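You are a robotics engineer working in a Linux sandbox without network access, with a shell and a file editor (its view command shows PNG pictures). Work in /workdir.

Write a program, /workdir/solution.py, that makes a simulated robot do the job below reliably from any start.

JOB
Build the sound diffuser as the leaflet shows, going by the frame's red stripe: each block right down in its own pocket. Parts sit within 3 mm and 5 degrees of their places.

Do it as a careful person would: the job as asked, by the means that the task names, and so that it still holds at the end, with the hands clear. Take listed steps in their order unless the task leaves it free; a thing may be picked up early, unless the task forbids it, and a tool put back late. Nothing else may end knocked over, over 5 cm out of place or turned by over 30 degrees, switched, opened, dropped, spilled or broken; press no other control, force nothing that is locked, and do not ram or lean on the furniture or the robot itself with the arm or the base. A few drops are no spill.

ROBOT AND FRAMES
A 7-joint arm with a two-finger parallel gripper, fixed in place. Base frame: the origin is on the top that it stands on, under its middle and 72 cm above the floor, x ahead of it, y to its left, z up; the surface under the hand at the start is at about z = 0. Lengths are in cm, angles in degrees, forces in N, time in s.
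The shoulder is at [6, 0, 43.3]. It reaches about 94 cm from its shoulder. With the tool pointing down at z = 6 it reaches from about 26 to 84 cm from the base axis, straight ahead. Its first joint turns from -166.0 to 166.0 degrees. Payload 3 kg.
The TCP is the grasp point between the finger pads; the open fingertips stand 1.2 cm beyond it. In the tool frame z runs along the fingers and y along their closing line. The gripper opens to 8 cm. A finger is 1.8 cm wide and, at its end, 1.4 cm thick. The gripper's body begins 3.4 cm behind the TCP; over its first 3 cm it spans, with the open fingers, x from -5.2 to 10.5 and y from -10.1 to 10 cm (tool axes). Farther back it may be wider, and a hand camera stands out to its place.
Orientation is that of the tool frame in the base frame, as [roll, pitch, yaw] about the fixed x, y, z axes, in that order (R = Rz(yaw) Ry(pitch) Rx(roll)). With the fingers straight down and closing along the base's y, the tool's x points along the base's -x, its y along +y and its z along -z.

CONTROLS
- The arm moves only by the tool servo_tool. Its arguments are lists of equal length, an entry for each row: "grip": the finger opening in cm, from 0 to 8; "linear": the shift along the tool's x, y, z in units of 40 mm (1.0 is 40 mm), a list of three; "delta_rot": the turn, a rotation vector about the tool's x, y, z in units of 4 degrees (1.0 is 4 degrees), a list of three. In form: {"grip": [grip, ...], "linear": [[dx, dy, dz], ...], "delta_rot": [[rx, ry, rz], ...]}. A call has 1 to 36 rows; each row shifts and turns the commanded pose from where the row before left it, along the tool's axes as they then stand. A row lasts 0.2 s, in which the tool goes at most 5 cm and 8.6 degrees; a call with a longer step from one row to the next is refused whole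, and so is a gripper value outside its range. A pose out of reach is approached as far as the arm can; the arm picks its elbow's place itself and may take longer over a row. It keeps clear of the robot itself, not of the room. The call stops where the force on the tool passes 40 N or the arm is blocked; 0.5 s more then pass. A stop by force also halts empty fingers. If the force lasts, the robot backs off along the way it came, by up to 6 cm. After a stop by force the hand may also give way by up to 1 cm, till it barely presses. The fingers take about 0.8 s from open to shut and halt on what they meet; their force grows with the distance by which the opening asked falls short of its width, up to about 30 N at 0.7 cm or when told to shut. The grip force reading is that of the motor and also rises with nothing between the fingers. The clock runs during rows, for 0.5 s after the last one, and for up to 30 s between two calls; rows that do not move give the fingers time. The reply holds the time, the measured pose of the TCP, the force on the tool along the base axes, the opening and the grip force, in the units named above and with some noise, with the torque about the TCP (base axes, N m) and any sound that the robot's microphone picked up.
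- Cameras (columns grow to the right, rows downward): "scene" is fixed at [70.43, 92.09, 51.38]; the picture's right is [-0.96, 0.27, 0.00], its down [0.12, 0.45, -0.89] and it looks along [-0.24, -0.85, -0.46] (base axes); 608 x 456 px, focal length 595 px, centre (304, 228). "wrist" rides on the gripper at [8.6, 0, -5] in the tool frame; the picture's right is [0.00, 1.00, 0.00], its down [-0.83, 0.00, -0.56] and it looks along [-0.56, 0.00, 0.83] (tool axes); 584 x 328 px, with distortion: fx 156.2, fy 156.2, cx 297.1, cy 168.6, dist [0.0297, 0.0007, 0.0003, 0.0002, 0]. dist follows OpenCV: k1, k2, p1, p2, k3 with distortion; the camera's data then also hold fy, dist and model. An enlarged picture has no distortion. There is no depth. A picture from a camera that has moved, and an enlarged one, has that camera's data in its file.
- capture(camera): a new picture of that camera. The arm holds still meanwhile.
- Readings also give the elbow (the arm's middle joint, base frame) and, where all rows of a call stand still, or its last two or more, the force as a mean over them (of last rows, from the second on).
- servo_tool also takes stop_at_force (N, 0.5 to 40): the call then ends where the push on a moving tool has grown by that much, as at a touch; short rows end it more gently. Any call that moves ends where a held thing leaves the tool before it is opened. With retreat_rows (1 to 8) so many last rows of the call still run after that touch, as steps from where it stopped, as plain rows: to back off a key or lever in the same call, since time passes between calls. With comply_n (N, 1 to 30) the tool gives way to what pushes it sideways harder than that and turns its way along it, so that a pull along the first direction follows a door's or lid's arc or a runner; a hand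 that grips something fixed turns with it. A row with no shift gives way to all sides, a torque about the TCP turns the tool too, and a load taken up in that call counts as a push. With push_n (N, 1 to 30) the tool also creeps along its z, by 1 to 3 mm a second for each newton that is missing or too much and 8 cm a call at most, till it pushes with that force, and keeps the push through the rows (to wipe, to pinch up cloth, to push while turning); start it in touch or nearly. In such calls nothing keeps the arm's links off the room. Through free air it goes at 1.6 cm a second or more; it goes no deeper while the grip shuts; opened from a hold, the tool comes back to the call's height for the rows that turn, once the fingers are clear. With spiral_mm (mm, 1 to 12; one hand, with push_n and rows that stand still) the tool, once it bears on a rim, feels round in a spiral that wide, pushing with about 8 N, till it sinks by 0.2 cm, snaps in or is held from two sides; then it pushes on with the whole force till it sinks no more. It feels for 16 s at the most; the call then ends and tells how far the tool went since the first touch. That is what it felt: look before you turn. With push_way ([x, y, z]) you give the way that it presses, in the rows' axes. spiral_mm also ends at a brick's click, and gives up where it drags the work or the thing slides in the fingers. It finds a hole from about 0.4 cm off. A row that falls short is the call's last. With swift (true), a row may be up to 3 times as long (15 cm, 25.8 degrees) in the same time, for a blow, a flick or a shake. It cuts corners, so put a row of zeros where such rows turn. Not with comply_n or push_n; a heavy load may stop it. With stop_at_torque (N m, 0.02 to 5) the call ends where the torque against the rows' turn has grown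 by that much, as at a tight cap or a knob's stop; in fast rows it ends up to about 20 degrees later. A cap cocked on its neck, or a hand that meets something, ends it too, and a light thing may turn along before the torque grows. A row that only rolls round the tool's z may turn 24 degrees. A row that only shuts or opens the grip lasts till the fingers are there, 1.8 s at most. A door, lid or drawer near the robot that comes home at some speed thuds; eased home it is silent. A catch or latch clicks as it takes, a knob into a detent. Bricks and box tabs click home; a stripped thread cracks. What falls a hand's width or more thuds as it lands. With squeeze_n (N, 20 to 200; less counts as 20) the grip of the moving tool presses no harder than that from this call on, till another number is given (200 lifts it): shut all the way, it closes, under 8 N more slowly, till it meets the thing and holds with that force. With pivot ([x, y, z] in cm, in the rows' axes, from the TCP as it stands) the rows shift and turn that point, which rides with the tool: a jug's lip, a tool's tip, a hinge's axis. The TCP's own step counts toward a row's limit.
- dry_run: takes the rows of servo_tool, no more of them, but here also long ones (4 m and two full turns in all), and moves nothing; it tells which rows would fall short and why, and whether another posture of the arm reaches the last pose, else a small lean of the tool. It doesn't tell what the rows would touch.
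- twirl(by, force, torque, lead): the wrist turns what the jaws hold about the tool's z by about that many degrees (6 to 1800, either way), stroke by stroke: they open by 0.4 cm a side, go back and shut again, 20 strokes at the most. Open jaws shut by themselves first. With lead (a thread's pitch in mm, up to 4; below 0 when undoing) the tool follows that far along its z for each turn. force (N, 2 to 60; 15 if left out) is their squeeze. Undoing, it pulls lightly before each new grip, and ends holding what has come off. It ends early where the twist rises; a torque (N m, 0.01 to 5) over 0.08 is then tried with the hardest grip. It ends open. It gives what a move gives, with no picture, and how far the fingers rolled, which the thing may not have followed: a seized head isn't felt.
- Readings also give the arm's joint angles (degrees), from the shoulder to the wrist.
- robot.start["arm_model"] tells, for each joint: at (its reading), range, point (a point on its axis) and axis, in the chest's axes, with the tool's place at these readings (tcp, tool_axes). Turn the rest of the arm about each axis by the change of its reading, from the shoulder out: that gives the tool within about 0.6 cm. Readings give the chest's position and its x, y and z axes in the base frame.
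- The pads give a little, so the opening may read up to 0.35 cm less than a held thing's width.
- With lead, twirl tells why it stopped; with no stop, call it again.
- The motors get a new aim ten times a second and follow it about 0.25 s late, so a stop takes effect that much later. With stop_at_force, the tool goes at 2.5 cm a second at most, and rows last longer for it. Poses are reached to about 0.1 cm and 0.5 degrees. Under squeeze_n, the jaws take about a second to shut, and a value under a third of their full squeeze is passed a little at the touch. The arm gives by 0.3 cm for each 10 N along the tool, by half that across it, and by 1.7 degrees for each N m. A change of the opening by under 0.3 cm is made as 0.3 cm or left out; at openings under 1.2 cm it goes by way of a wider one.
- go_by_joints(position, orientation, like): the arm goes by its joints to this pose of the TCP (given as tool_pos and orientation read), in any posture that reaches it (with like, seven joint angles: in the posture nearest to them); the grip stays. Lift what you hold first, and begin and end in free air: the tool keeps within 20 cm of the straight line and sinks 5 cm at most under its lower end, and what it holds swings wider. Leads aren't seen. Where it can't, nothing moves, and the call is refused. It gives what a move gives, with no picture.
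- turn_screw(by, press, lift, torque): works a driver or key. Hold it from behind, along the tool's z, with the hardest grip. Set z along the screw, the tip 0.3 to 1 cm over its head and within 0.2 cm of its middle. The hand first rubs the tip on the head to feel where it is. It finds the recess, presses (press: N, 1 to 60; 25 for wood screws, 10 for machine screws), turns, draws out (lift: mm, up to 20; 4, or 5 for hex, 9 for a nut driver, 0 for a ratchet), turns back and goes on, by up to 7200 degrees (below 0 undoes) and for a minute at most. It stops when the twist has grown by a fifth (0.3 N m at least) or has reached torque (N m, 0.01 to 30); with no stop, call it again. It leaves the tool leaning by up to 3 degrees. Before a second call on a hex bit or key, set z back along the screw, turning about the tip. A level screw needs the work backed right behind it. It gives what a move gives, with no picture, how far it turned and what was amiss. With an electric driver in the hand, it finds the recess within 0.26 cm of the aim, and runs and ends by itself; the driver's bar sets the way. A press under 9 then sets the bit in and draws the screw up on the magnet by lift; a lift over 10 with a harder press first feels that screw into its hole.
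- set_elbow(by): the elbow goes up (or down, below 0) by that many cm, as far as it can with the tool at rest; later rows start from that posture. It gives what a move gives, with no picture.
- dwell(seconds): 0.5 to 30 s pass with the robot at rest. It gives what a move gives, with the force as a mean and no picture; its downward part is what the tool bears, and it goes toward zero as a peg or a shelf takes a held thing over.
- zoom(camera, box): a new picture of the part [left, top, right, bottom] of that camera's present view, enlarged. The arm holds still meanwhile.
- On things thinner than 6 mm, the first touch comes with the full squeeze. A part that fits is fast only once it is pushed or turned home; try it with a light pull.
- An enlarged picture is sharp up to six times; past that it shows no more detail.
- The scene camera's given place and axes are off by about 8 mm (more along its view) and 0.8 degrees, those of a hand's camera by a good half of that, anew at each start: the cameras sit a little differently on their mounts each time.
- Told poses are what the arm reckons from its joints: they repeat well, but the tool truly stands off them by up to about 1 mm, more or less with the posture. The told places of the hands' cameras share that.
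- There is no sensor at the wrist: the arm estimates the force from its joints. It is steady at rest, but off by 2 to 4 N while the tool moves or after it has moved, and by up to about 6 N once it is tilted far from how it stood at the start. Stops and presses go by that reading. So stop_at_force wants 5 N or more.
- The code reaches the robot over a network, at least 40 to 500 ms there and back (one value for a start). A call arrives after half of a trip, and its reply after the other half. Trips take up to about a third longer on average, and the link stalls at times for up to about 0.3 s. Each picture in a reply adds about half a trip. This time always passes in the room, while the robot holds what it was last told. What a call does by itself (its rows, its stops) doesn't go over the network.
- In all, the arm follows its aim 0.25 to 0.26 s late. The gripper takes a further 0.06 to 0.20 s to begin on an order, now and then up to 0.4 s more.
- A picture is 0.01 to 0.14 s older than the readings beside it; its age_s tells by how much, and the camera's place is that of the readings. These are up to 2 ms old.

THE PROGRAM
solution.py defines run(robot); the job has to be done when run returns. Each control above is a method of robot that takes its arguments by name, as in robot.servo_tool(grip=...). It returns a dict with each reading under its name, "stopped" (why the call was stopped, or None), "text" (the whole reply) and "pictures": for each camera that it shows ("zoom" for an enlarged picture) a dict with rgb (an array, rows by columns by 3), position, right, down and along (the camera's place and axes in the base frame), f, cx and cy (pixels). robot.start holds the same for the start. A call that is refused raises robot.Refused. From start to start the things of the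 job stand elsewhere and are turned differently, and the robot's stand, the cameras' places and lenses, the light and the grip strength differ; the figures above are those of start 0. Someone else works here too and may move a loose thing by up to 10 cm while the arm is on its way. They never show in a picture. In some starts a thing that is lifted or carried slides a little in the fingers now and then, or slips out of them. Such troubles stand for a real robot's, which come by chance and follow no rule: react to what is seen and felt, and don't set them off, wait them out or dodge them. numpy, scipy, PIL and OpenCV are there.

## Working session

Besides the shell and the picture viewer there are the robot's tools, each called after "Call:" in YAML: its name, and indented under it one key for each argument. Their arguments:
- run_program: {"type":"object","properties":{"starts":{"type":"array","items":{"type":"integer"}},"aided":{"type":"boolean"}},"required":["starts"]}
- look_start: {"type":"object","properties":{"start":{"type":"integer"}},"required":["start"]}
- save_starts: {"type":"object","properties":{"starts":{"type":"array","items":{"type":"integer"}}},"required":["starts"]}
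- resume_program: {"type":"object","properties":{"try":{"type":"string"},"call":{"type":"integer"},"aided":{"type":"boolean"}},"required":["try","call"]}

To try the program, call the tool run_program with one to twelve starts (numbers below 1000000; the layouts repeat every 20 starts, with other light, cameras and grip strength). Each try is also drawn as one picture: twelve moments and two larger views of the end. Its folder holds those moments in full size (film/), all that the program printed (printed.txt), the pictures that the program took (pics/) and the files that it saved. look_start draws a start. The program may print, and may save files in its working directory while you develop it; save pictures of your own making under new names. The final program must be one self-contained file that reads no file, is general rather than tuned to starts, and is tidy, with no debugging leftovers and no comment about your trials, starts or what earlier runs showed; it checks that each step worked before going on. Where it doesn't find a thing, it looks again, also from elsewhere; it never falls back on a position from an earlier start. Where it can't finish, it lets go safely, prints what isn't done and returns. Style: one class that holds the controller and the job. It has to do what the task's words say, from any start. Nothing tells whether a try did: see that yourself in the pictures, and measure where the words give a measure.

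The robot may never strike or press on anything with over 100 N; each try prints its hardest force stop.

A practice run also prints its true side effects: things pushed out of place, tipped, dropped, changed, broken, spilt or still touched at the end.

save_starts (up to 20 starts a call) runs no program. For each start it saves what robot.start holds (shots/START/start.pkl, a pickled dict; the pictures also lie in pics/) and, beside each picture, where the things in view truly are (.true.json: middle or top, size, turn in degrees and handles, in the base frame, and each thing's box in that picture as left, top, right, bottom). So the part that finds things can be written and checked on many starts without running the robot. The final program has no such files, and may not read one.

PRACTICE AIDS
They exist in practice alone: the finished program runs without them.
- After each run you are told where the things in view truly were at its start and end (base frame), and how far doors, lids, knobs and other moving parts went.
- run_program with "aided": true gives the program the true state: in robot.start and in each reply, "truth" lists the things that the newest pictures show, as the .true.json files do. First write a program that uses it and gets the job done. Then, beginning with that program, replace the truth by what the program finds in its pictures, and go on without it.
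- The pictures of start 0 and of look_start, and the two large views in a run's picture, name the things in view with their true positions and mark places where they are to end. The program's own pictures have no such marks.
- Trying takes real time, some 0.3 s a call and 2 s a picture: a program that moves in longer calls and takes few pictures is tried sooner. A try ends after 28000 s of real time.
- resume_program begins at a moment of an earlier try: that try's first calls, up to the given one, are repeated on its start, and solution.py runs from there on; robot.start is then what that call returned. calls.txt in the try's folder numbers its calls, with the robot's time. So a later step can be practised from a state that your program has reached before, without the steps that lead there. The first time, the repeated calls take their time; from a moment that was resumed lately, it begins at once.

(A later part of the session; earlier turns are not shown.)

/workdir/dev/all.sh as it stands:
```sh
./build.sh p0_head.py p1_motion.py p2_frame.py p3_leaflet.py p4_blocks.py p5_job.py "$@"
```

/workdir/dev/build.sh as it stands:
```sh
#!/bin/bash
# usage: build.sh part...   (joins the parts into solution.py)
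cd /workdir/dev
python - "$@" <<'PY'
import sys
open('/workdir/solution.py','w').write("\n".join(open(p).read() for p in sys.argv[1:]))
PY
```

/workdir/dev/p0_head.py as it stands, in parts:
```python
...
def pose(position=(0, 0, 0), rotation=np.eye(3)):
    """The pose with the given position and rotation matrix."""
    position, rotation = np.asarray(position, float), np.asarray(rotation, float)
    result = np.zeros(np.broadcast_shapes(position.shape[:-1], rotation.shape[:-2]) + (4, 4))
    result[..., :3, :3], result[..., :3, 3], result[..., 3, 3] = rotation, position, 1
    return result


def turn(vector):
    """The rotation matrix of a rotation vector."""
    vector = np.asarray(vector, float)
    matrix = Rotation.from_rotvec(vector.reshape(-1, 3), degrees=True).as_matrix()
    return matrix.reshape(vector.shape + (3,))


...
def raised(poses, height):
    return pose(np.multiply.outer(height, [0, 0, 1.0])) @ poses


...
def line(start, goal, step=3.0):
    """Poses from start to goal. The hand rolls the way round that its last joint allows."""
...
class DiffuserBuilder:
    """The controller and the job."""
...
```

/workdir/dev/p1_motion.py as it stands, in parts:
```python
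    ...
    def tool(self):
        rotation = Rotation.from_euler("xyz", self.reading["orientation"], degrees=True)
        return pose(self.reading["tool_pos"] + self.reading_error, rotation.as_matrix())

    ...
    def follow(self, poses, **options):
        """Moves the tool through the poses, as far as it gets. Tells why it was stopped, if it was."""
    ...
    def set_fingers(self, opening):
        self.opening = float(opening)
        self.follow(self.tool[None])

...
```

Call:
run_program:
  starts: [0,2,5,11]

```text
start 0: the program ran to its end; ended at 2577 s after 727 calls; force stops 0; side effects: none; picture: runs/026_start0/film.png
truly, at the start (base frame, cm): teal diffuser block middle [75.8, 18.9, 4.5], turned -140.0 degrees; cream diffuser block middle [40.7, -6.5, 2.5], turned -133.0 degrees; brown diffuser block middle [66.2, 28.6, 5.5], turned -137.0 degrees; orange diffuser block middle [76.7, 28.0, 3.5], turned -94.0 degrees; teal diffuser block middle [66.2, 38.2, 4.5], turned -134.0 degrees; orange diffuser block middle [31.1, -6.5, 3.5], turned -138.0 degrees; brown diffuser block middle [34.3, -13.5, 5.5], turned 108.0 degrees; teal diffuser block middle [40.7, 3.1, 4.5], turned -135.0 degrees; cream diffuser block middle [31.1, 3.1, 2.5], turned -139.0 degrees; brown diffuser block middle [71.0, 43.0, 5.5], turned -132.0 degrees; cream diffuser block middle [71.0, 33.4, 2.5], turned -136.0 degrees; teal diffuser block middle [45.5, -1.7, 4.5], turned -140.0 degrees; cream diffuser block middle [35.9, 7.9, 2.5], turned -133.0 degrees; orange diffuser block middle [26.3, -1.7, 3.5], turned -137.0 degrees; cream diffuser block middle [71.0, 23.8, 2.5], turned -130.0 degrees; orange diffuser block middle [61.4, 33.4,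 3.5], turned -134.0 degrees
truly, at the end (base frame, cm): teal diffuser block middle [75.8, 18.9, 4.5], turned -140.0 degrees; brown diffuser block middle [66.2, 28.6, 5.5], turned -137.0 degrees; orange diffuser block middle [76.7, 28.0, 3.5], turned -94.0 degrees; teal diffuser block middle [66.2, 38.2, 4.5], turned -134.0 degrees; orange diffuser block middle [31.1, -6.5, 3.5], turned -138.0 degrees; teal diffuser block middle [40.7, 3.1, 4.5], turned -135.0 degrees; cream diffuser block middle [31.1, 3.1, 2.5], turned -139.0 degrees; brown diffuser block middle [71.0, 43.0, 5.5], turned -132.0 degrees; cream diffuser block middle [71.0, 33.4, 2.5], turned -136.0 degrees; teal diffuser block middle [45.5, -1.7, 4.5], turned -140.0 degrees; cream diffuser block middle [35.9, 7.9, 2.5], turned -133.0 degrees; orange diffuser block middle [26.3, -1.7, 3.5], turned -137.0 degrees; cream diffuser block middle [71.0, 23.8, 2.5], turned -130.0 degrees; orange diffuser block middle [61.4, 33.4, 3.5], turned -134.0 degrees; brown diffuser block middle [75.8, 38.2, 5.5], turned -138.0 degrees; teal diffuser block middle [80.6, 33.4, 4.5], turned -135.0 degrees
112 moves, 0 slips, 0 inserts; Not finished: {'travels': 284, 'failed': 0, 'failed held': 0}. Not in place: teal in row 1, column 1; cream in row 1, column 2; brown in row 1, column 3; orange in row 1, column 4; teal in row 1, column 5; orange in row 2, column 1; brown in row 2, column 2; teal in row 2, column 4; cream in row 2,

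start 2: the program ran to its end; ended at 2275 s after 699 calls; force stops 0; side effects: none; picture: runs/026_start2/film.png
truly, at the start (base frame, cm): teal diffuser block middle [79.3, 22.5, 4.5], turned -140.0 degrees; cream diffuser block middle [44.3, -3.0, 2.5], turned -133.0 degrees; brown diffuser block middle [69.7, 32.1, 5.5], turned -137.0 degrees; orange diffuser block middle [79.3, 32.1, 3.5], turned -130.0 degrees; teal diffuser block middle [69.7, 41.7, 4.5], turned -134.0 degrees; orange diffuser block middle [34.6, -3.0, 3.5], turned -138.0 degrees; brown diffuser block middle [40.7, -12.5, 5.5], turned -20.0 degrees; teal diffuser block middle [44.3, 6.6, 4.5], turned -135.0 degrees; cream diffuser block middle [34.6, 6.6, 2.5], turned -139.0 degrees; brown diffuser block middle [74.5, 46.5, 5.5], turned -132.0 degrees; cream diffuser block middle [74.5, 36.9, 2.5], turned -136.0 degrees; teal diffuser block middle [49.1, 1.8, 4.5], turned -140.0 degrees; cream diffuser block middle [39.5, 11.5, 2.5], turned -133.0 degrees; orange diffuser block middle [29.8, 1.8, 3.5], turned -137.0 degrees; cream diffuser block middle [74.5, 27.3, 2.5], turned -130.0 degrees; orange diffuser block middle [64.9, 36.9, 3.5], turned -134.0 degrees
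truly, at the end (base frame, cm): teal diffuser block middle [79.3, 22.5, 4.5], turned -140.0 degrees; cream diffuser block middle [44.3, -3.0, 2.5], turned -133.0 degrees; brown diffuser block middle [69.7, 32.1, 5.5], turned -137.0 degrees; orange diffuser block middle [79.3, 32.1, 3.5], turned -130.0 degrees; teal diffuser block middle [69.7, 41.7, 4.5], turned -134.0 degrees; orange diffuser block middle [34.6, -3.0, 3.5], turned -138.0 degrees; brown diffuser block middle [40.7, -12.5, 5.5], turned -20.0 degrees; teal diffuser block middle [44.3, 6.6, 4.5], turned -135.0 degrees; cream diffuser block middle [34.6, 6.6, 2.5], turned -139.0 degrees; brown diffuser block middle [74.5, 46.5, 5.5], turned -132.0 degrees; cream diffuser block middle [74.5, 36.9, 2.5], turned -136.0 degrees; teal diffuser block middle [49.1, 1.8, 4.5], turned -140.0 degrees; cream diffuser block middle [39.5, 11.5, 2.5], turned -133.0 degrees; orange diffuser block middle [29.8, 1.8, 3.5], turned -137.0 degrees; cream diffuser block middle [74.5, 27.3, 2.5], turned -130.0 degrees; orange diffuser block middle [64.9, 36.9, 3.5], turned -134.0 degrees
108 moves, 0 slips, 0 inserts; Not finished: {'travels': 278, 'failed': 0, 'failed held': 0}. Not in place: teal in row 1, column 1; cream in row 1, column 2; brown in row 1, column 3; orange in row 1, column 4; teal in row 1, column 5; orange in row 2, column 1; brown in row 2, column 2; teal in row 2, column 4; cream in row 2,

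start 5: the program ran to its end; ended at 2304 s after 709 calls; force stops 0; side effects: none; picture: runs/026_start5/film.png
truly, at the start (base frame, cm): teal diffuser block middle [79.3, 22.5, 4.5], turned -140.0 degrees; cream diffuser block middle [44.3, -3.0, 2.5], turned -133.0 degrees; brown diffuser block middle [69.7, 32.1, 5.5], turned -137.0 degrees; orange diffuser block middle [80.3, 31.9, 3.5], turned 4.0 degrees; teal diffuser block middle [69.7, 41.7, 4.5], turned -134.0 degrees; orange diffuser block middle [34.6, -3.0, 3.5], turned -138.0 degrees; brown diffuser block middle [39.5, -7.8, 5.5], turned -131.0 degrees; teal diffuser block middle [44.3, 6.6, 4.5], turned -135.0 degrees; cream diffuser block middle [34.6, 6.6, 2.5], turned -139.0 degrees; brown diffuser block middle [74.5, 46.5, 5.5], turned -132.0 degrees; cream diffuser block middle [74.5, 36.9, 2.5], turned -136.0 degrees; teal diffuser block middle [49.1, 1.8, 4.5], turned -140.0 degrees; cream diffuser block middle [39.5, 11.5, 2.5], turned -133.0 degrees; orange diffuser block middle [29.8, 1.8, 3.5], turned -137.0 degrees; cream diffuser block middle [74.5, 27.3, 2.5], turned -130.0 degrees; orange diffuser block middle [64.9, 36.9, 3.5], turned -134.0 degrees
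truly, at the end (base frame, cm): teal diffuser block middle [79.3, 22.5, 4.5], turned -140.0 degrees; cream diffuser block middle [44.3, -3.0, 2.5], turned -133.0 degrees; brown diffuser block middle [69.7, 32.1, 5.5], turned -137.0 degrees; orange diffuser block middle [80.3, 31.9, 3.5], turned 4.0 degrees; teal diffuser block middle [69.7, 41.7, 4.5], turned -134.0 degrees; orange diffuser block middle [34.6, -3.0, 3.5], turned -138.0 degrees; brown diffuser block middle [39.5, -7.8, 5.5], turned -131.0 degrees; teal diffuser block middle [44.3, 6.6, 4.5], turned -135.0 degrees; cream diffuser block middle [34.6, 6.6, 2.5], turned -139.0 degrees; brown diffuser block middle [74.5, 46.5, 5.5], turned -132.0 degrees; cream diffuser block middle [74.5, 36.9, 2.5], turned -136.0 degrees; teal diffuser block middle [49.1, 1.8, 4.5], turned -140.0 degrees; cream diffuser block middle [39.5, 11.5, 2.5], turned -133.0 degrees; orange diffuser block middle [29.8, 1.8, 3.5], turned -137.0 degrees; cream diffuser block middle [74.5, 27.3, 2.5], turned -130.0 degrees; orange diffuser block middle [64.9, 36.9, 3.5], turned -134.0 degrees
112 moves, 0 slips, 0 inserts; Not finished: {'travels': 270, 'failed': 0, 'failed held': 0}. Not in place: teal in row 1, column 1; cream in row 1, column 2; brown in row 1, column 3; orange in row 1, column 4; teal in row 1, column 5; orange in row 2, column 1; brown in row 2, column 2; teal in row 2, column 4; cream in row 2,

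start 11: the program ran to its end; ended at 2376 s after 752 calls; force stops 0; side effects: none; picture: runs/026_start11/film.png
truly, at the start (base frame, cm): teal diffuser block middle [79.3, 22.5, 4.5], turned -140.0 degrees; cream diffuser block middle [44.3, -3.0, 2.5], turned -133.0 degrees; brown diffuser block middle [69.7, 32.1, 5.5], turned -137.0 degrees; orange diffuser block middle [79.3, 32.1, 3.5], turned -130.0 degrees; teal diffuser block middle [69.7, 41.7, 4.5], turned -134.0 degrees; orange diffuser block middle [34.6, -3.0, 3.5], turned -138.0 degrees; brown diffuser block middle [41.1, -9.0, 5.5], turned 98.0 degrees; teal diffuser block middle [44.3, 6.6, 4.5], turned -135.0 degrees; cream diffuser block middle [34.6, 6.6, 2.5], turned -139.0 degrees; brown diffuser block middle [74.5, 46.5, 5.5], turned -132.0 degrees; cream diffuser block middle [74.5, 36.9, 2.5], turned -136.0 degrees; teal diffuser block middle [49.1, 1.8, 4.5], turned -140.0 degrees; cream diffuser block middle [39.5, 11.5, 2.5], turned -133.0 degrees; orange diffuser block middle [29.8, 1.8, 3.5], turned -137.0 degrees; cream diffuser block middle [74.5, 27.3, 2.5], turned -130.0 degrees; orange diffuser block middle [64.9, 36.9, 3.5], turned -134.0 degrees
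truly, at the end (base frame, cm): teal diffuser block middle [79.3, 22.5, 4.5], turned -140.0 degrees; cream diffuser block middle [44.3, -3.0, 2.5], turned -133.0 degrees; brown diffuser block middle [69.7, 32.1, 5.5], turned -137.0 degrees; orange diffuser block middle [79.3, 32.1, 3.5], turned -130.0 degrees; teal diffuser block middle [69.7, 41.7, 4.5], turned -134.0 degrees; orange diffuser block middle [34.6, -3.0, 3.5], turned -138.0 degrees; brown diffuser block middle [41.1, -9.0, 5.5], turned 98.0 degrees; teal diffuser block middle [44.3, 6.6, 4.5], turned -135.0 degrees; cream diffuser block middle [34.6, 6.6, 2.5], turned -139.0 degrees; brown diffuser block middle [74.5, 46.5, 5.5], turned -132.0 degrees; cream diffuser block middle [74.5, 36.9, 2.5], turned -136.0 degrees; teal diffuser block middle [49.1, 1.8, 4.5], turned -140.0 degrees; cream diffuser block middle [39.5, 11.5, 2.5], turned -133.0 degrees; orange diffuser block middle [29.8, 1.8, 3.5], turned -137.0 degrees; cream diffuser block middle [74.5, 27.3, 2.5], turned -130.0 degrees; orange diffuser block middle [64.9, 36.9, 3.5], turned -134.0 degrees
118 moves, 0 slips, 0 inserts; Not finished: {'travels': 298, 'failed': 0, 'failed held': 0}. Not in place: teal in row 1, column 1; cream in row 1, column 2; brown in row 1, column 3; orange in row 1, column 4; teal in row 1, column 5; orange in row 2, column 1; brown in row 2, column 2; teal in row 2, column 4; cream in row 2,
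```

```bash
cd /workdir; for d in runs/026_*; do echo == $d $(grep -c straighten $d/debug.txt) $(grep -c reposture $d/debug.txt); grep -v " move \|elbow" $d/debug.txt | grep "FAILED\|!!\|Not fin" | cut -c1-260 | head -12; done; cp dev/final_v1.py solution.py
```

```text
== runs/026_start0 1 1
Not finished: {'travels': 284, 'failed': 0, 'failed held': 0}. Not in place: teal in row 1, column 1; cream in row 1, column 2; brown in row 1, column 3; orange in row 1, column 4; teal in row 1, column 5; orange in row 2, column 1; brown in row 2, column 2; t
== runs/026_start11 0 0
Not finished: {'travels': 298, 'failed': 0, 'failed held': 0}. Not in place: teal in row 1, column 1; cream in row 1, column 2; brown in row 1, column 3; orange in row 1, column 4; teal in row 1, column 5; orange in row 2, column 1; brown in row 2, column 2; t
== runs/026_start2 1 1
Not finished: {'travels': 278, 'failed': 0, 'failed held': 0}. Not in place: teal in row 1, column 1; cream in row 1, column 2; brown in row 1, column 3; orange in row 1, column 4; teal in row 1, column 5; orange in row 2, column 1; brown in row 2, column 2; t
== runs/026_start5 0 0
Not finished: {'travels': 270, 'failed': 0, 'failed held': 0}. Not in place: teal in row 1, column 1; cream in row 1, column 2; brown in row 1, column 3; orange in row 1, column 4; teal in row 1, column 5; orange in row 2, column 1; brown in row 2, column 2; t
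```

```bash
cd /workdir/dev; cat > t_pocketdrops.py <<'EOF'


_aim = DiffuserBuilder.aim


def _aim_dropping(self, move):
    if not hasattr(self, "dice"):
        self.dice, self.drops = np.random.default_rng(int(self.robot.start["pictures"]["scene"]["rgb"].sum())), 0
    goal = _aim(self, move)
    chance = {"cream": 0.55, "orange": 0.3, "teal": 0.12, "brown": 0.12}[self.held.kind]
    if goal is not None and move.pocket and self.drops < 8 and self.dice.random() < chance:
        self.drops += 1
        aside = pose(np.append(self.dice.normal(size=2) * 0.35, 0)) @ self.tool @ pose(rotation=turn(self.dice.normal(size=3) * 2))
        self.follow(line(self.tool, aside))
        print("  FORCED DROP at", self.tool[:3, 3].round(1), self.held.kind)
        self.set_fingers(4.6)
        self.follow(line(self.tool, raised(self.tool, 7)))
        self.set_fingers(0)
        return None
    return goal


DiffuserBuilder.aim = _aim_dropping
EOF
./all.sh t_pocketdrops.py rec.py
```

```text
(no output)
```

Call:
run_program:
  starts: [61,64,67,73]

```text
start 61: the program ran to its end; ended at 1236 s after 570 calls; force stops 0; side effects: none; picture: runs/027_start61/film.png
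truly, at the start (base frame, cm): teal diffuser block middle [75.8, 19.0, 4.5], turned -140.0 degrees; cream diffuser block middle [40.7, -6.5, 2.5], turned -133.0 degrees; brown diffuser block middle [66.2, 28.6, 5.5], turned -137.0 degrees; orange diffuser block middle [75.8, 28.6, 3.5], turned -130.0 degrees; teal diffuser block middle [66.2, 38.2, 4.5], turned -134.0 degrees; orange diffuser block middle [31.1, -6.5, 3.5], turned -138.0 degrees; brown diffuser block middle [35.9, -11.3, 5.5], turned -131.0 degrees; teal diffuser block middle [40.7, 3.1, 4.5], turned -135.0 degrees; cream diffuser block middle [31.1, 3.1, 2.5], turned -139.0 degrees; brown diffuser block middle [71.0, 43.0, 5.5], turned -132.0 degrees; cream diffuser block middle [71.0, 33.4, 2.5], turned -136.0 degrees; teal diffuser block middle [45.5, -1.7, 4.5], turned -140.0 degrees; cream diffuser block middle [35.9, 7.9, 2.5], turned -133.0 degrees; orange diffuser block middle [26.3, -1.7, 3.5], turned -137.0 degrees; cream diffuser block middle [71.0, 23.8, 2.5], turned -130.0 degrees; orange diffuser block middle [61.4, 33.4, 3.5], turned -134.0 degrees
truly, at the end (base frame, cm): teal diffuser block middle [52.1, 17.4, 5.4], turned -135.0 degrees; cream diffuser block middle [54.8, 20.2, 3.4], turned -45.0 degrees; brown diffuser block middle [49.2, 20.2, 6.4], turned -134.0 degrees; orange diffuser block middle [60.5, 20.2, 4.4], turned -135.0 degrees; teal diffuser block middle [52.1, 6.0, 5.4], turned -134.0 degrees; orange diffuser block middle [52.0, 22.9, 4.4], turned -135.0 degrees; brown diffuser block middle [57.7, 11.8, 6.4], turned -134.0 degrees; teal diffuser block middle [52.1, 11.7, 5.4], turned -135.0 degrees; cream diffuser block middle [54.8, 25.8, 3.4], turned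 -135.0 degrees; brown diffuser block middle [57.6, 23.1, 6.4], turned -135.0 degrees; cream diffuser block middle [49.2, 8.9, 3.4], turned -44.0 degrees; teal diffuser block middle [63.3, 17.5, 5.4], turned -135.0 degrees; cream diffuser block middle [60.5, 14.6, 3.4], turned -135.0 degrees; orange diffuser block middle [46.4, 11.6, 4.4], turned -135.0 degrees; cream diffuser block middle [49.2, 14.5, 3.4], turned -135.0 degrees; orange diffuser block middle [46.4, 17.3, 4.4], turned -45.0 degrees
36 moves, 0 slips, 19 inserts; The diffuser is built.

start 64: the program ran to its end; ended at 1585 s after 735 calls; force stops 0; side effects: none; picture: runs/027_start64/film.png
truly, at the start (base frame, cm): teal diffuser block middle [79.3, 22.5, 4.5], turned -140.0 degrees; cream diffuser block middle [44.3, -3.0, 2.5], turned -133.0 degrees; brown diffuser block middle [69.7, 32.1, 5.5], turned -137.0 degrees; orange diffuser block middle [79.3, 32.1, 3.5], turned -130.0 degrees; teal diffuser block middle [69.7, 41.7, 4.5], turned -134.0 degrees; orange diffuser block middle [34.6, -3.0, 3.5], turned -138.0 degrees; brown diffuser block middle [38.8, -14.1, 5.5], turned 65.0 degrees; teal diffuser block middle [44.3, 6.6, 4.5], turned -135.0 degrees; cream diffuser block middle [34.6, 6.6, 2.5], turned -139.0 degrees; brown diffuser block middle [74.5, 46.5, 5.5], turned -132.0 degrees; cream diffuser block middle [74.5, 36.9, 2.5], turned -136.0 degrees; teal diffuser block middle [49.1, 1.8, 4.5], turned -140.0 degrees; cream diffuser block middle [39.5, 11.5, 2.5], turned -133.0 degrees; orange diffuser block middle [29.8, 1.8, 3.5], turned -137.0 degrees; cream diffuser block middle [74.5, 27.3, 2.5], turned -130.0 degrees; orange diffuser block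 middle [64.9, 36.9, 3.5], turned -134.0 degrees
truly, at the end (base frame, cm): teal diffuser block middle [66.6, 20.9, 5.4], turned 135.0 degrees; cream diffuser block middle [52.6, 12.4, 3.4], turned -134.0 degrees; brown diffuser block middle [52.5, 23.6, 6.4], turned -135.0 degrees; orange diffuser block middle [55.3, 26.5, 4.4], turned -135.0 degrees; teal diffuser block middle [55.3, 20.8, 5.4], turned -135.0 degrees; orange diffuser block middle [58.2, 12.4, 4.4], turned -135.0 degrees; brown diffuser block middle [61.1, 20.9, 6.4], turned 135.0 degrees; teal diffuser block middle [55.4, 15.2, 5.4], turned -135.0 degrees; cream diffuser block middle [52.6, 18.0, 3.4], turned -135.0 degrees; brown diffuser block middle [61.1, 15.2, 6.4], turned -134.0 degrees; cream diffuser block middle [58.2, 29.4, 3.4], turned -44.0 degrees; teal diffuser block middle [55.4, 9.5, 5.4], turned -135.0 degrees; cream diffuser block middle [63.9, 18.0, 3.4], turned -135.0 degrees; orange diffuser block middle [49.8, 15.2, 4.4], turned -135.0 degrees; cream diffuser block middle [58.1, 23.7, 3.4], turned -135.0 degrees; orange diffuser block middle [49.8, 20.8, 4.4], turned -135.0 degrees
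49 moves, 0 slips, 23 inserts; The diffuser is built.

start 67: the program ran to its end; ended at 1272 s after 557 calls; force stops 0; side effects: none; picture: runs/027_start67/film.png
truly, at the start (base frame, cm): teal diffuser block middle [79.3, 22.5, 4.5], turned -140.0 degrees; cream diffuser block middle [44.3, -3.0, 2.5], turned -133.0 degrees; brown diffuser block middle [69.7, 32.1, 5.5], turned -137.0 degrees; orange diffuser block middle [79.3, 32.1, 3.5], turned -130.0 degrees; teal diffuser block middle [69.5, 43.1, 4.5], turned 66.0 degrees; orange diffuser block middle [34.6, -3.0, 3.5], turned -138.0 degrees; brown diffuser block middle [38.0, -14.0, 5.5], turned 86.0 degrees; teal diffuser block middle [44.3, 6.6, 4.5], turned -135.0 degrees; cream diffuser block middle [34.6, 6.6, 2.5], turned -139.0 degrees; brown diffuser block middle [74.5, 46.5, 5.5], turned -132.0 degrees; cream diffuser block middle [74.5, 36.9, 2.5], turned -136.0 degrees; teal diffuser block middle [49.1, 1.8, 4.5], turned -140.0 degrees; cream diffuser block middle [39.5, 11.5, 2.5], turned -133.0 degrees; orange diffuser block middle [29.8, 1.8, 3.5], turned -137.0 degrees; cream diffuser block middle [74.5, 27.3, 2.5], turned -130.0 degrees; orange diffuser block middle [64.9, 36.9, 3.5], turned -134.0 degrees
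truly, at the end (base frame, cm): teal diffuser block middle [55.7, 9.5, 5.4], turned -133.0 degrees; cream diffuser block middle [52.8, 12.3, 3.4], turned -133.0 degrees; brown diffuser block middle [52.6, 23.6, 6.4], turned -134.0 degrees; orange diffuser block middle [55.3, 26.5, 4.4], turned -134.0 degrees; teal diffuser block middle [55.5, 20.9, 5.4], turned 46.0 degrees; orange diffuser block middle [63.9, 23.9, 4.4], turned -134.0 degrees; brown diffuser block middle [61.0, 26.6, 6.4], turned 136.0 degrees; teal diffuser block middle [66.8, 21.0, 5.4], turned -134.0 degrees; cream diffuser block middle [52.7, 17.9, 3.4], turned -134.0 degrees; brown diffuser block middle [61.3, 15.3, 6.4], turned -133.0 degrees; cream diffuser block middle [58.1, 29.4, 3.4], turned -134.0 degrees; teal diffuser block middle [55.6, 15.2, 5.4], turned -134.0 degrees; cream diffuser block middle [64.0, 18.2, 3.4], turned -135.0 degrees; orange diffuser block middle [49.9, 15.0, 4.4], turned -134.0 degrees; cream diffuser block middle [58.2, 23.7, 3.4], turned -134.0 degrees; orange diffuser block middle [49.8, 20.7, 4.4], turned -132.0 degrees
35 moves, 0 slips, 19 inserts; The diffuser is built.

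start 73: the program ran to its end; ended at 1537 s after 722 calls; force stops 0; side effects: none; picture: runs/027_start73/film.png
truly, at the start (base frame, cm): teal diffuser block middle [79.3, 22.5, 4.5], turned -140.0 degrees; cream diffuser block middle [44.3, -3.0, 2.5], turned -133.0 degrees; brown diffuser block middle [69.7, 32.1, 5.5], turned -137.0 degrees; orange diffuser block middle [79.3, 32.1, 3.5], turned -130.0 degrees; teal diffuser block middle [69.7, 41.7, 4.5], turned -134.0 degrees; orange diffuser block middle [34.6, -3.0, 3.5], turned -138.0 degrees; brown diffuser block middle [38.3, -12.4, 5.5], turned -143.0 degrees; teal diffuser block middle [44.3, 6.6, 4.5], turned -135.0 degrees; cream diffuser block middle [34.6, 6.6, 2.5], turned -139.0 degrees; brown diffuser block middle [74.5, 46.5, 5.5], turned -132.0 degrees; cream diffuser block middle [74.5, 36.9, 2.5], turned -136.0 degrees; teal diffuser block middle [49.1, 1.8, 4.5], turned -140.0 degrees; cream diffuser block middle [39.5, 11.5, 2.5], turned -133.0 degrees; orange diffuser block middle [29.8, 1.8, 3.5], turned -137.0 degrees; cream diffuser block middle [74.5, 27.3, 2.5], turned -130.0 degrees; orange diffuser block middle [64.9, 36.9, 3.5], turned -134.0 degrees
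truly, at the end (base frame, cm): teal diffuser block middle [66.7, 21.1, 5.4], turned 136.0 degrees; cream diffuser block middle [64.0, 18.2, 3.4], turned -134.0 degrees; brown diffuser block middle [52.6, 23.7, 6.4], turned -134.0 degrees; orange diffuser block middle [55.4, 26.5, 4.4], turned -135.0 degrees; teal diffuser block middle [55.6, 9.6, 5.4], turned -134.0 degrees; orange diffuser block middle [58.5, 12.4, 4.4], turned -134.0 degrees; brown diffuser block middle [61.1, 20.9, 6.4], turned -134.0 degrees; teal diffuser block middle [55.6, 15.2, 5.4], turned -134.0 degrees; cream diffuser block middle [58.2, 29.4, 3.4], turned 46.0 degrees; brown diffuser block middle [61.2, 15.3, 6.4], turned -134.0 degrees; cream diffuser block middle [52.8, 12.4, 3.4], turned 136.0 degrees; teal diffuser block middle [55.5, 20.8, 5.4], turned 136.0 degrees; cream diffuser block middle [58.2, 23.7, 3.4], turned -134.0 degrees; orange diffuser block middle [49.8, 15.1, 4.4], turned -134.0 degrees; cream diffuser block middle [52.7, 17.9, 3.4], turned -134.0 degrees; orange diffuser block middle [49.8, 20.8, 4.4], turned -134.0 degrees
47 moves, 0 slips, 22 inserts; The diffuser is built.
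```

```bash
cd /workdir; cp dev/final_v1.py solution.py; for d in runs/027_*; do echo == $d; grep -A12 "FORCED" $d/debug.txt | grep "FORCED\|found\| move " | cut -c1-110 | awk '/FORCED/{n=0} n<3{printf "%s |", $0; n++; if(n==3) print ""}'; echo; done | sed 's/  */ /g' | cut -c1-230
```

```text
== runs/027_start61
 FORCED DROP at [49.6 13.8 9.3] cream | found cream [48.72 15.04 4.53] 47.0 |242.2 move cream [48.7 15. 4.5] to (2, 3) lean [-14. 30.] cost 5.4 |
 FORCED DROP at [49.5 14.8 9.3] cream | found cream [54.11 13.78 4.54] 39.0 |283.1 move cream [54.1 13.8 4.5] to (3, 0) lean [39. -0.] cost 2.3 |
 FORCED DROP at [54.4 19.3 9.4] cream | found cream [52.2 20.26 4.46] 0.0 |383.4 move cream [52.2 20.3 4.5] to (2, 1) lean [ 0. -0.] cost 0.7 |
 FORCED DROP at [49.3 14.8 9.3] cream | found cream [48.89 16.35 4.38] 0.0 |505.1 move cream [48.9 16.4 4.4] to (2, 3) lean [-0. -0.] cost 0.8 |
 FORCED DROP at [48.6 8.6 12.6] cream | found cream [48.55 8.72 4.42] 0.0 |597.0 move cream [48.6 8.7 4.4] to (1, 4) lean [ 0. -0.] cost 1.0 |
 FORCED DROP at [54.8 8.7 10.2] orange | found orange [54.94 8.86 4.42] 0.0 |707.1 move orange [54.9 8.9 4.4] to (0, 3) lean [-0. -0.] cost 0.0 |
 FORCED DROP at [46.5 11.7 12.9] orange | found orange [44.69 13. 4.85] 90.0 |804.4 move orange [44.7 13. 4.8] to [51.3 37.8 2.3] lean [-30. 60.] cost 9.0 |
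 FORCED DROP at [51.6 6.1 16.1] teal | found teal [52.91 5.91 5.98] 24.0 |996.7 move teal [52.9 5.9 6. ] to (0, 4) lean [50. 30.] cost 6.0 |

== runs/027_start64
 FORCED DROP at [52. 12.6 12.4] cream | found cream [60.06 11.02 4.73] 90.0 |233.7 move cream [60.1 11. 4.7] to [53.2 39.9 1.7] lean [-30. 42.] cost 11.2 |
 FORCED DROP at [58.7 29.3 14. ] cream | found cream [57.83 29.78 4.38] 79.0 |318.7 move cream [58.2 23.5 3.3] to [44.8 42.7 1.2] lean [0. 0.] cost 5.8 |
 FORCED DROP at [58.2 29.6 14.1] cream | found cream [58. 29.21 3.97] 0.0 |529.6 move cream [58. 29.2 4. ] to (2, 1) lean [-0. 0.] cost 0.7 |
 FORCED DROP at [58.5 23.4 9. ] cream | found cream [58.1 23.28 4.22] 27.0 |564.4 move cream [58.1 23.3 4.2] to (1, 4) lean [ 9. 30.] cost 5.3 |
 FORCED DROP at [57.7 29.4 13. ] cream | found cream [60.83 26.39 3.29] 0.0 |764.9 move cream [60.8 26.4 3.3] to (3, 0) lean [0. 0.] cost 1.3 |
 FORCED DROP at [58.1 28.6 13. ] cream | found cream [58.1 28.75 4.26] 0.0 |802.0 move cream [58.1 28.8 4.3] to (3, 0) lean [0. 0.] cost 0.8 |
 FORCED DROP at [58.5 12.9 12.7] orange | found orange [55.36 9.5 4.73] 73.0 |892.0 move orange [55.4 9.5 4.7] to [64.8 36.9 3.4] lean [ 40. -30.] cost 8.1 |
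 FORCED DROP at [61.4 20.9 20.1] brown |
== runs/027_start67
 FORCED DROP at [58.1 23.8 7.7] cream | found cream [58.31 23.68 3.37] 0.0 |135.2 move cream [58.3 23.7 3.4] to (2, 1) lean [-0. -0.] cost 0.7 |
 FORCED DROP at [58. 23.9 7.4] cream | found cream [58.29 23.68 3.37] 0.0 |176.1 move cream [58.3 23.7 3.4] to (2, 1) lean [-0. -0.] cost 0.7 |
 FORCED DROP at [58.2 23.9 7.5] cream | found cream [58.24 23.75 3.46] 0.0 |215.1 move cream [58.2 23.8 3.5] to (2, 1) lean [0. 0.] cost 0.7 |
 FORCED DROP at [58.3 24.6 7.3] cream | found cream [57.55 24.32 4.43] 19.0 |296.2 move cream [57.6 24.3 4.4] to (0, 1) lean [16. 0.] cost 1.2 |
 FORCED DROP at [63.5 18.1 7.5] cream | found cream [63.66 17.85 4.37] 0.0 |338.7 move cream [63.7 17.8 4.4] to (0, 1) lean [-0. 0.] cost 0.8 |
 FORCED DROP at [52.7 18.1 9.5] cream | found cream [52.76 17.81 4.18] 18.0 |438.1 move cream [52.8 17.8 4.2] to (2, 3) lean [17. -0.] cost 1.2 |
 FORCED DROP at [63.4 24.3 10. ] orange | found orange [66.98 20.83 4.35] 72.0 |821.2 move orange [67. 20.8 4.4] to (1, 0) lean [-35. 37.] cost 8.7 |

== runs/027_start73
 FORCED DROP at [52.7 18.2 9.3] cream | found cream [53.12 20.17 4.42] 0.0 |169.2 move cream [53.1 20.2 4.4] to (0, 1) lean [0. 0.] cost 0.7 |
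 FORCED DROP at [63.5 18.6 9.1] cream | found cream [64.36 17.42 4.61] 72.0 |205.5 move cream [64.4 17.4 4.6] to [39.2 25.8 2.1] lean [18. 53.] cost 13.0 |
 FORCED DROP at [58.3 12.7 12.1] orange | found orange [59.17 11.5 4.73] 56.0 |622.2 move orange [59.2 11.5 4.7] to (1, 0) lean [-36. 20.] cost 2.1 |
 FORCED DROP at [64.8 23.4 10.7] orange | found orange [61.95 26.2 4.84] 71.0 |666.5 move orange [61.9 26.2 4.8] to (1, 0) lean [-30. 37.] cost 6.9 |
 FORCED DROP at [58.3 12.4 12.2] orange | found orange [58.36 12.45 4.38] 0.0 |800.1 move orange [58.4 12.4 4.4] to (0, 3) lean [ 0. -0.] cost 0.0 |
 FORCED DROP at [55.7 14.9 16.1] teal | found teal [57.53 17.43 4.79] 90.0 |945.4 move teal [55.4 20.9 5.4] to [46.3 32.9 3.3] lean [-0. -0.] cost 5.1 |
 FORCED DROP at [60.9 21.3 20.1] brown | found brown [59.11 18.93 6.08] 51.0 |1341.0 move brown [61.1 15.3 6.4] to [46.3 32.9 4.3] lean [-0. -0.] cost 5.1 |
```

```bash
cd /workdir/dev; python odd.py 027_start64 027_start73 | grep -v "^  found" | cut -c1-130 | head -70
```

```text
== 027_start64
199.1 move cream [44.  -3.   2.5] to (1, 4) lean [10. 10.] cost 1.7
279.9 move cream [53.3 39.9  1.2] to (3, 0) lean [-0. -0.] cost 0.8
349.7 move cream [57.8 29.8  4.4] to [54.6 41.3  1.7] lean [-3. 57.] cost 11.3
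  down True [0.02 0.1  1.93] [ 0.  -0.1  0.1]
374.8 move by drag cream [58.  29.7  4.4] [58.  25.7  4.4] 122.3
409.7 move by drag cream [58.  29.9  4.4] [52.4 35.6  4.4] 27.8
529.6 move cream [58.  29.2  4. ] to (2, 1) lean [-0.  0.] cost 0.7
  refined [-0.11 -0.07  0.  ] 0.48 []
  in hand [-0.2   0.03  0.16] [-0.  -0.3  0. ] [0.46 0.46]
802.0 move cream [58.1 28.8  4.3] to (3, 0) lean [0. 0.] cost 0.8
  in hand [ 0.09 -0.01  0.06] [-0.3 -5.7 -0.1] [0.91 0.91]
856.9 move orange [46.2 32.8  2.2] to (0, 3) lean [-0. -0.] cost 0.8
1265.5 move brown [ 38.6 -14.1   5.4] to (1, 1) lean [ 0. -0.] cost 0.5
1545.8 move brown [46.2 32.8  4.2] to (0, 2) lean [-0. -0.] cost 0.1
The diffuser is built.
== 027_start73
134.1 move cream [34.6  6.7  2.5] to (2, 3) lean [10. 10.] cost 1.9
  in hand [ 0.01  0.03 -0.02] [-0.1 -0.6  0. ] [0.44 0.44]
169.2 move cream [53.1 20.2  4.4] to (0, 1) lean [0. 0.] cost 0.7
205.5 move cream [64.4 17.4  4.6] to [39.2 25.8  2.1] lean [18. 53.] cost 13.0
  down True [0.04 0.04 1.97] [ 0.5  0.2 -0. ]
281.8 move cream [38.4 26.5  1.3] to (3, 0) lean [ 0. -0.] cost 1.2
  refined [-0.01 -0.01 -0.  ] 0.55 []
337.9 move cream [44.2 -3.   2.5] to (0, 1) lean [-10. -10.] cost 2.8
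  refined [ 0.04  0.01 -0.01] 0.43 [('cream', array([44.2, -3. ,  2.5]))]
    straighten False True [-145.2, 22.3, 131.7, 169.9, -34.4, 29.9, -40.6] 348.5
    by joints from [45.23, 15.01, 43.27] [-118.1, 28.4, 142.2, 141.1, -18.8, 63.1, 15.3]
    reposture [19.7, -22.0, 1.1, 141.4, 0.6, 60.7, -0.5] 359.4
369.0 move cream [44.2 -3.   2.5] to (0, 1) lean [-10. -10.] cost 2.8
  refined [ 0.07  0.04 -0.01] 0.46 []
583.5 move orange [46.3 32.9  2.3] to (0, 3) lean [0. 0.] cost 0.7
622.2 move orange [59.2 11.5  4.7] to (1, 0) lean [-36.  20.] cost 2.1
666.5 move orange [61.9 26.2  4.8] to (1, 0) lean [-30.  37.] cost 6.9
  in hand [0.12 0.02 0.83] [-0.1  8.8 -0.2] [0.76 0.76]
  no room for the hand
  park True [-0.   -0.    0.45] [-0.4, 0.7, -0.5]
761.1 move orange [34.6 -3.   3.5] to (0, 3) lean [10. 10.] cost 1.1
  refined [-0.08  0.08 -0.01] 0.48 []
912.4 move teal [49.   1.9  4.5] to (1, 3) lean [ 0. -0.] cost 0.1
1308.5 move brown [46.3 32.9  4.3] to (1, 1) lean [-0.  0.] cost 0.1
1399.3 move brown [59.1 18.9  6.1] to [53.3 40.   4.3] lean [-6. 45.] cost 6.5
  refined [ 0.04  0.07 -0.04] 0.28 [('brown', array([59.1, 19. ,  6. ]))]
1499.3 move brown [46.3 32.9  4.3] to (1, 1) lean [-0. -0.] cost 0.1
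The diffuser is built.
```

View /workdir/runs/027_start67/film.png

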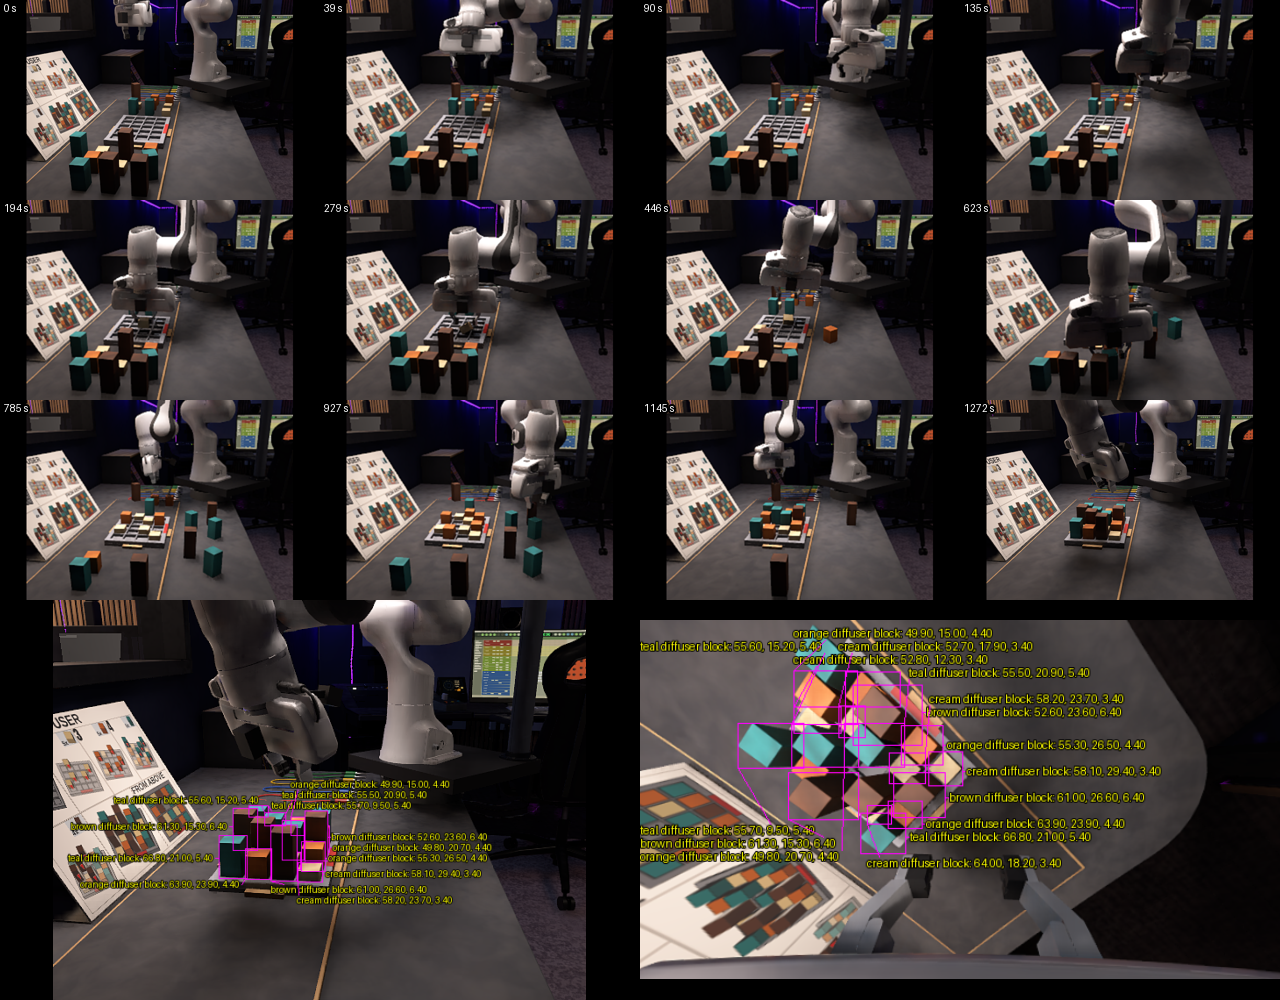

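```bash
cd /workdir; for s in 67 73; do echo; echo == $s; grep "^  frame\| move \|spiral\|calibrated" runs/027_start$s/debug.txt | awk '/ move /{m=$1" "$3} /frame/{printf "%s:%s | ", m, $(NF-1)} /spiral/{printf "SPIRAL | "} /calibrated/{print}' ; done; echo; grep -n "" runs/027_start67/debug.txt | sed -n 8,48p | cut -c1-140
```

```text
== 67
calibrated [56.919 19.508  2.087] -135.08 0.89 6 [-0.02  0.24 -0.23] [-0.02 -0.44 -0.52]
90.3 cream:-135.08 | 135.2 cream:-134.9 | 176.1 cream:-135.01 | 215.1 cream:-135.1 | 258.1 cream:-134.95 | 296.2 cream:-134.96 | 338.7 cream:-134.92 | 398.6 cream:-134.72 | 438.1 cream:-134.64 | 497.5 cream:-134.6 | 582.9 cream:-134.63 | 668.1 cream:-134.7 | 699.8 orange:-134.61 | SPIRAL | 746.4 orange:-133.94 | 776.0 orange:-133.79 | 821.2 orange:-133.83 | 859.8 orange:-133.79 | 890.4 orange:-133.74 | 918.9 teal:-133.78 | 948.8 teal:-133.74 | 980.3 teal:-133.71 | 1011.1 teal:-133.78 | 1076.7 teal:-133.79 | 1111.2 brown:-133.74 | 1139.3 brown:-133.77 | 1169.5 brown:-133.8 | 1230.7 brown:-133.76 | 
== 73
calibrated [56.855 19.459  2.105] -135.02 0.9 6 [ 0.06 -0.24  0.19] [-0.48  0.25 -0.27]
81.9 cream:-135.03 | 134.1 cream:-135.05 | 169.2 cream:-135.0 | 281.8 cream:-135.05 | 369.0 cream:-135.0 | 447.2 cream:-135.03 | 524.7 cream:-135.0 | 554.1 orange:-135.0 | 583.5 orange:-135.06 | 622.2 orange:-135.1 | 666.5 orange:-134.99 | 719.3 orange:-135.03 | SPIRAL | 761.1 orange:-134.17 | 800.1 orange:-134.16 | 831.4 orange:-134.16 | 858.2 orange:-134.09 | 883.8 teal:-134.03 | 912.4 teal:-134.05 | 1021.1 teal:-134.11 | 1051.8 teal:-134.05 | 1079.5 teal:-134.05 | 1104.3 teal:-133.98 | 1161.2 teal:-134.02 | 1187.4 brown:-133.98 | 1212.2 brown:-133.92 | 1253.0 brown:-134.04 | 1308.5 brown:-133.95 | 1448.3 teal:-134.04 | 1473.8 brown:-134.07 | 1499.3 brown:-134.04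 | 
8:  guess orange 0.54 [64.47 36.55  3.99] 90.0 0.51 0.55
9:  parking 91 91 101
10:90.3 move cream [39.5 11.6  2.4] to (2, 1) lean [10. 10.] cost 2.8
11:    elbow [11.4, 13.4, 32.8, 143.0, -15.8, 26.8, -122.6] 93.0
12:  refined [-0.06 -0.01 -0.01] 0.98 []
13:  down False [-0.08  0.06  0.02] [ 0.  -0.2 -0.1]
14:  in hand [-0.    0.03  0.03] [0.2 1.1 0.3] [0.98 0.98]
15:  frame [56.92 19.51] -135.08 0.94
16:  FORCED DROP at [58.1 23.8  7.7] cream
17:    elbow [-14.3, 14.7, 34.0, 135.0, -14.8, 33.1, -88.5] 124.6
18:    elbow [22.6, 32.6, 10.0, 102.2, -7.2, 45.9, -113.8] 130.0
19:  guess cream 0.82 [58.31 23.68  3.37] 0.0 0.85 1.16
20:  found cream [58.31 23.68  3.37] 0.0
21:135.2 move cream [58.3 23.7  3.4] to (2, 1) lean [-0. -0.] cost 0.7
22:  refined [-0.05 -0.04 -0.  ] 0.8 []
23:  down False [ 0.04  0.04 -0.  ] [-0.3 -0.1 -0.1]
24:  in hand [-0.07  0.01  0.09] [-0.2 -0.8 -0.1] [0.98 0.98]
25:  frame [56.82 19.43] -134.9 0.94
26:  FORCED DROP at [58.  23.9  7.4] cream
27:  guess cream 0.8 [58.29 23.68  3.37] 0.0 0.91 1.17
28:  found cream [58.29 23.68  3.37] 0.0
29:176.1 move cream [58.3 23.7  3.4] to (2, 1) lean [-0. -0.] cost 0.7
30:  refined [ 0.02 -0.03 -0.  ] 0.98 []
31:  down False [ 0.03 -0.06  0.05] [-0.1  0.1  0.1]
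32:  in hand [-0.04  0.01  0.11] [-0.3 -1.  -0.1] [0.97 0.97]
33:  frame [56.95 19.37] -135.01 0.87
34:  FORCED DROP at [58.2 23.9  7.5] cream
35:  guess cream 0.78 [58.24 23.75  3.46] 0.0 0.45 0.96
36:  guess cream 0.77 [58.11 23.83  3.7 ] 0.0 0.4 0.93
37:  guess cream 0.72 [58.18 23.78  3.84] 90.0 0.44 0.9
38:  guess cream 0.7 [57.99 23.96  3.74] 80.0 0.52 -inf
39:  found cream [58.24 23.75  3.46] 0.0
40:215.1 move cream [58.2 23.8  3.5] to (2, 1) lean [0. 0.] cost 0.7
41:  refined [ 0.09 -0.21 -0.  ] 0.69 []
42:  down False [ 0.   -0.07 -0.11] [-0.4  0.1 -0.1]
43:  in hand [-0.42  0.01  0.45] [ 0.2 21.9  0.1] [0.65 0.65]
44:  frame [56.87 19.37] -135.1 0.94
45:  no room for the hand
46:  guess cream 0.81 [58.32 23.53  3.38] 0.0 0.88 1.16
47:  found cream [58.32 23.53  3.38] 0.0
48:258.1 move cream [58.3 23.5  3.4] to (2, 1) lean [0. 0.] cost 0.7
```

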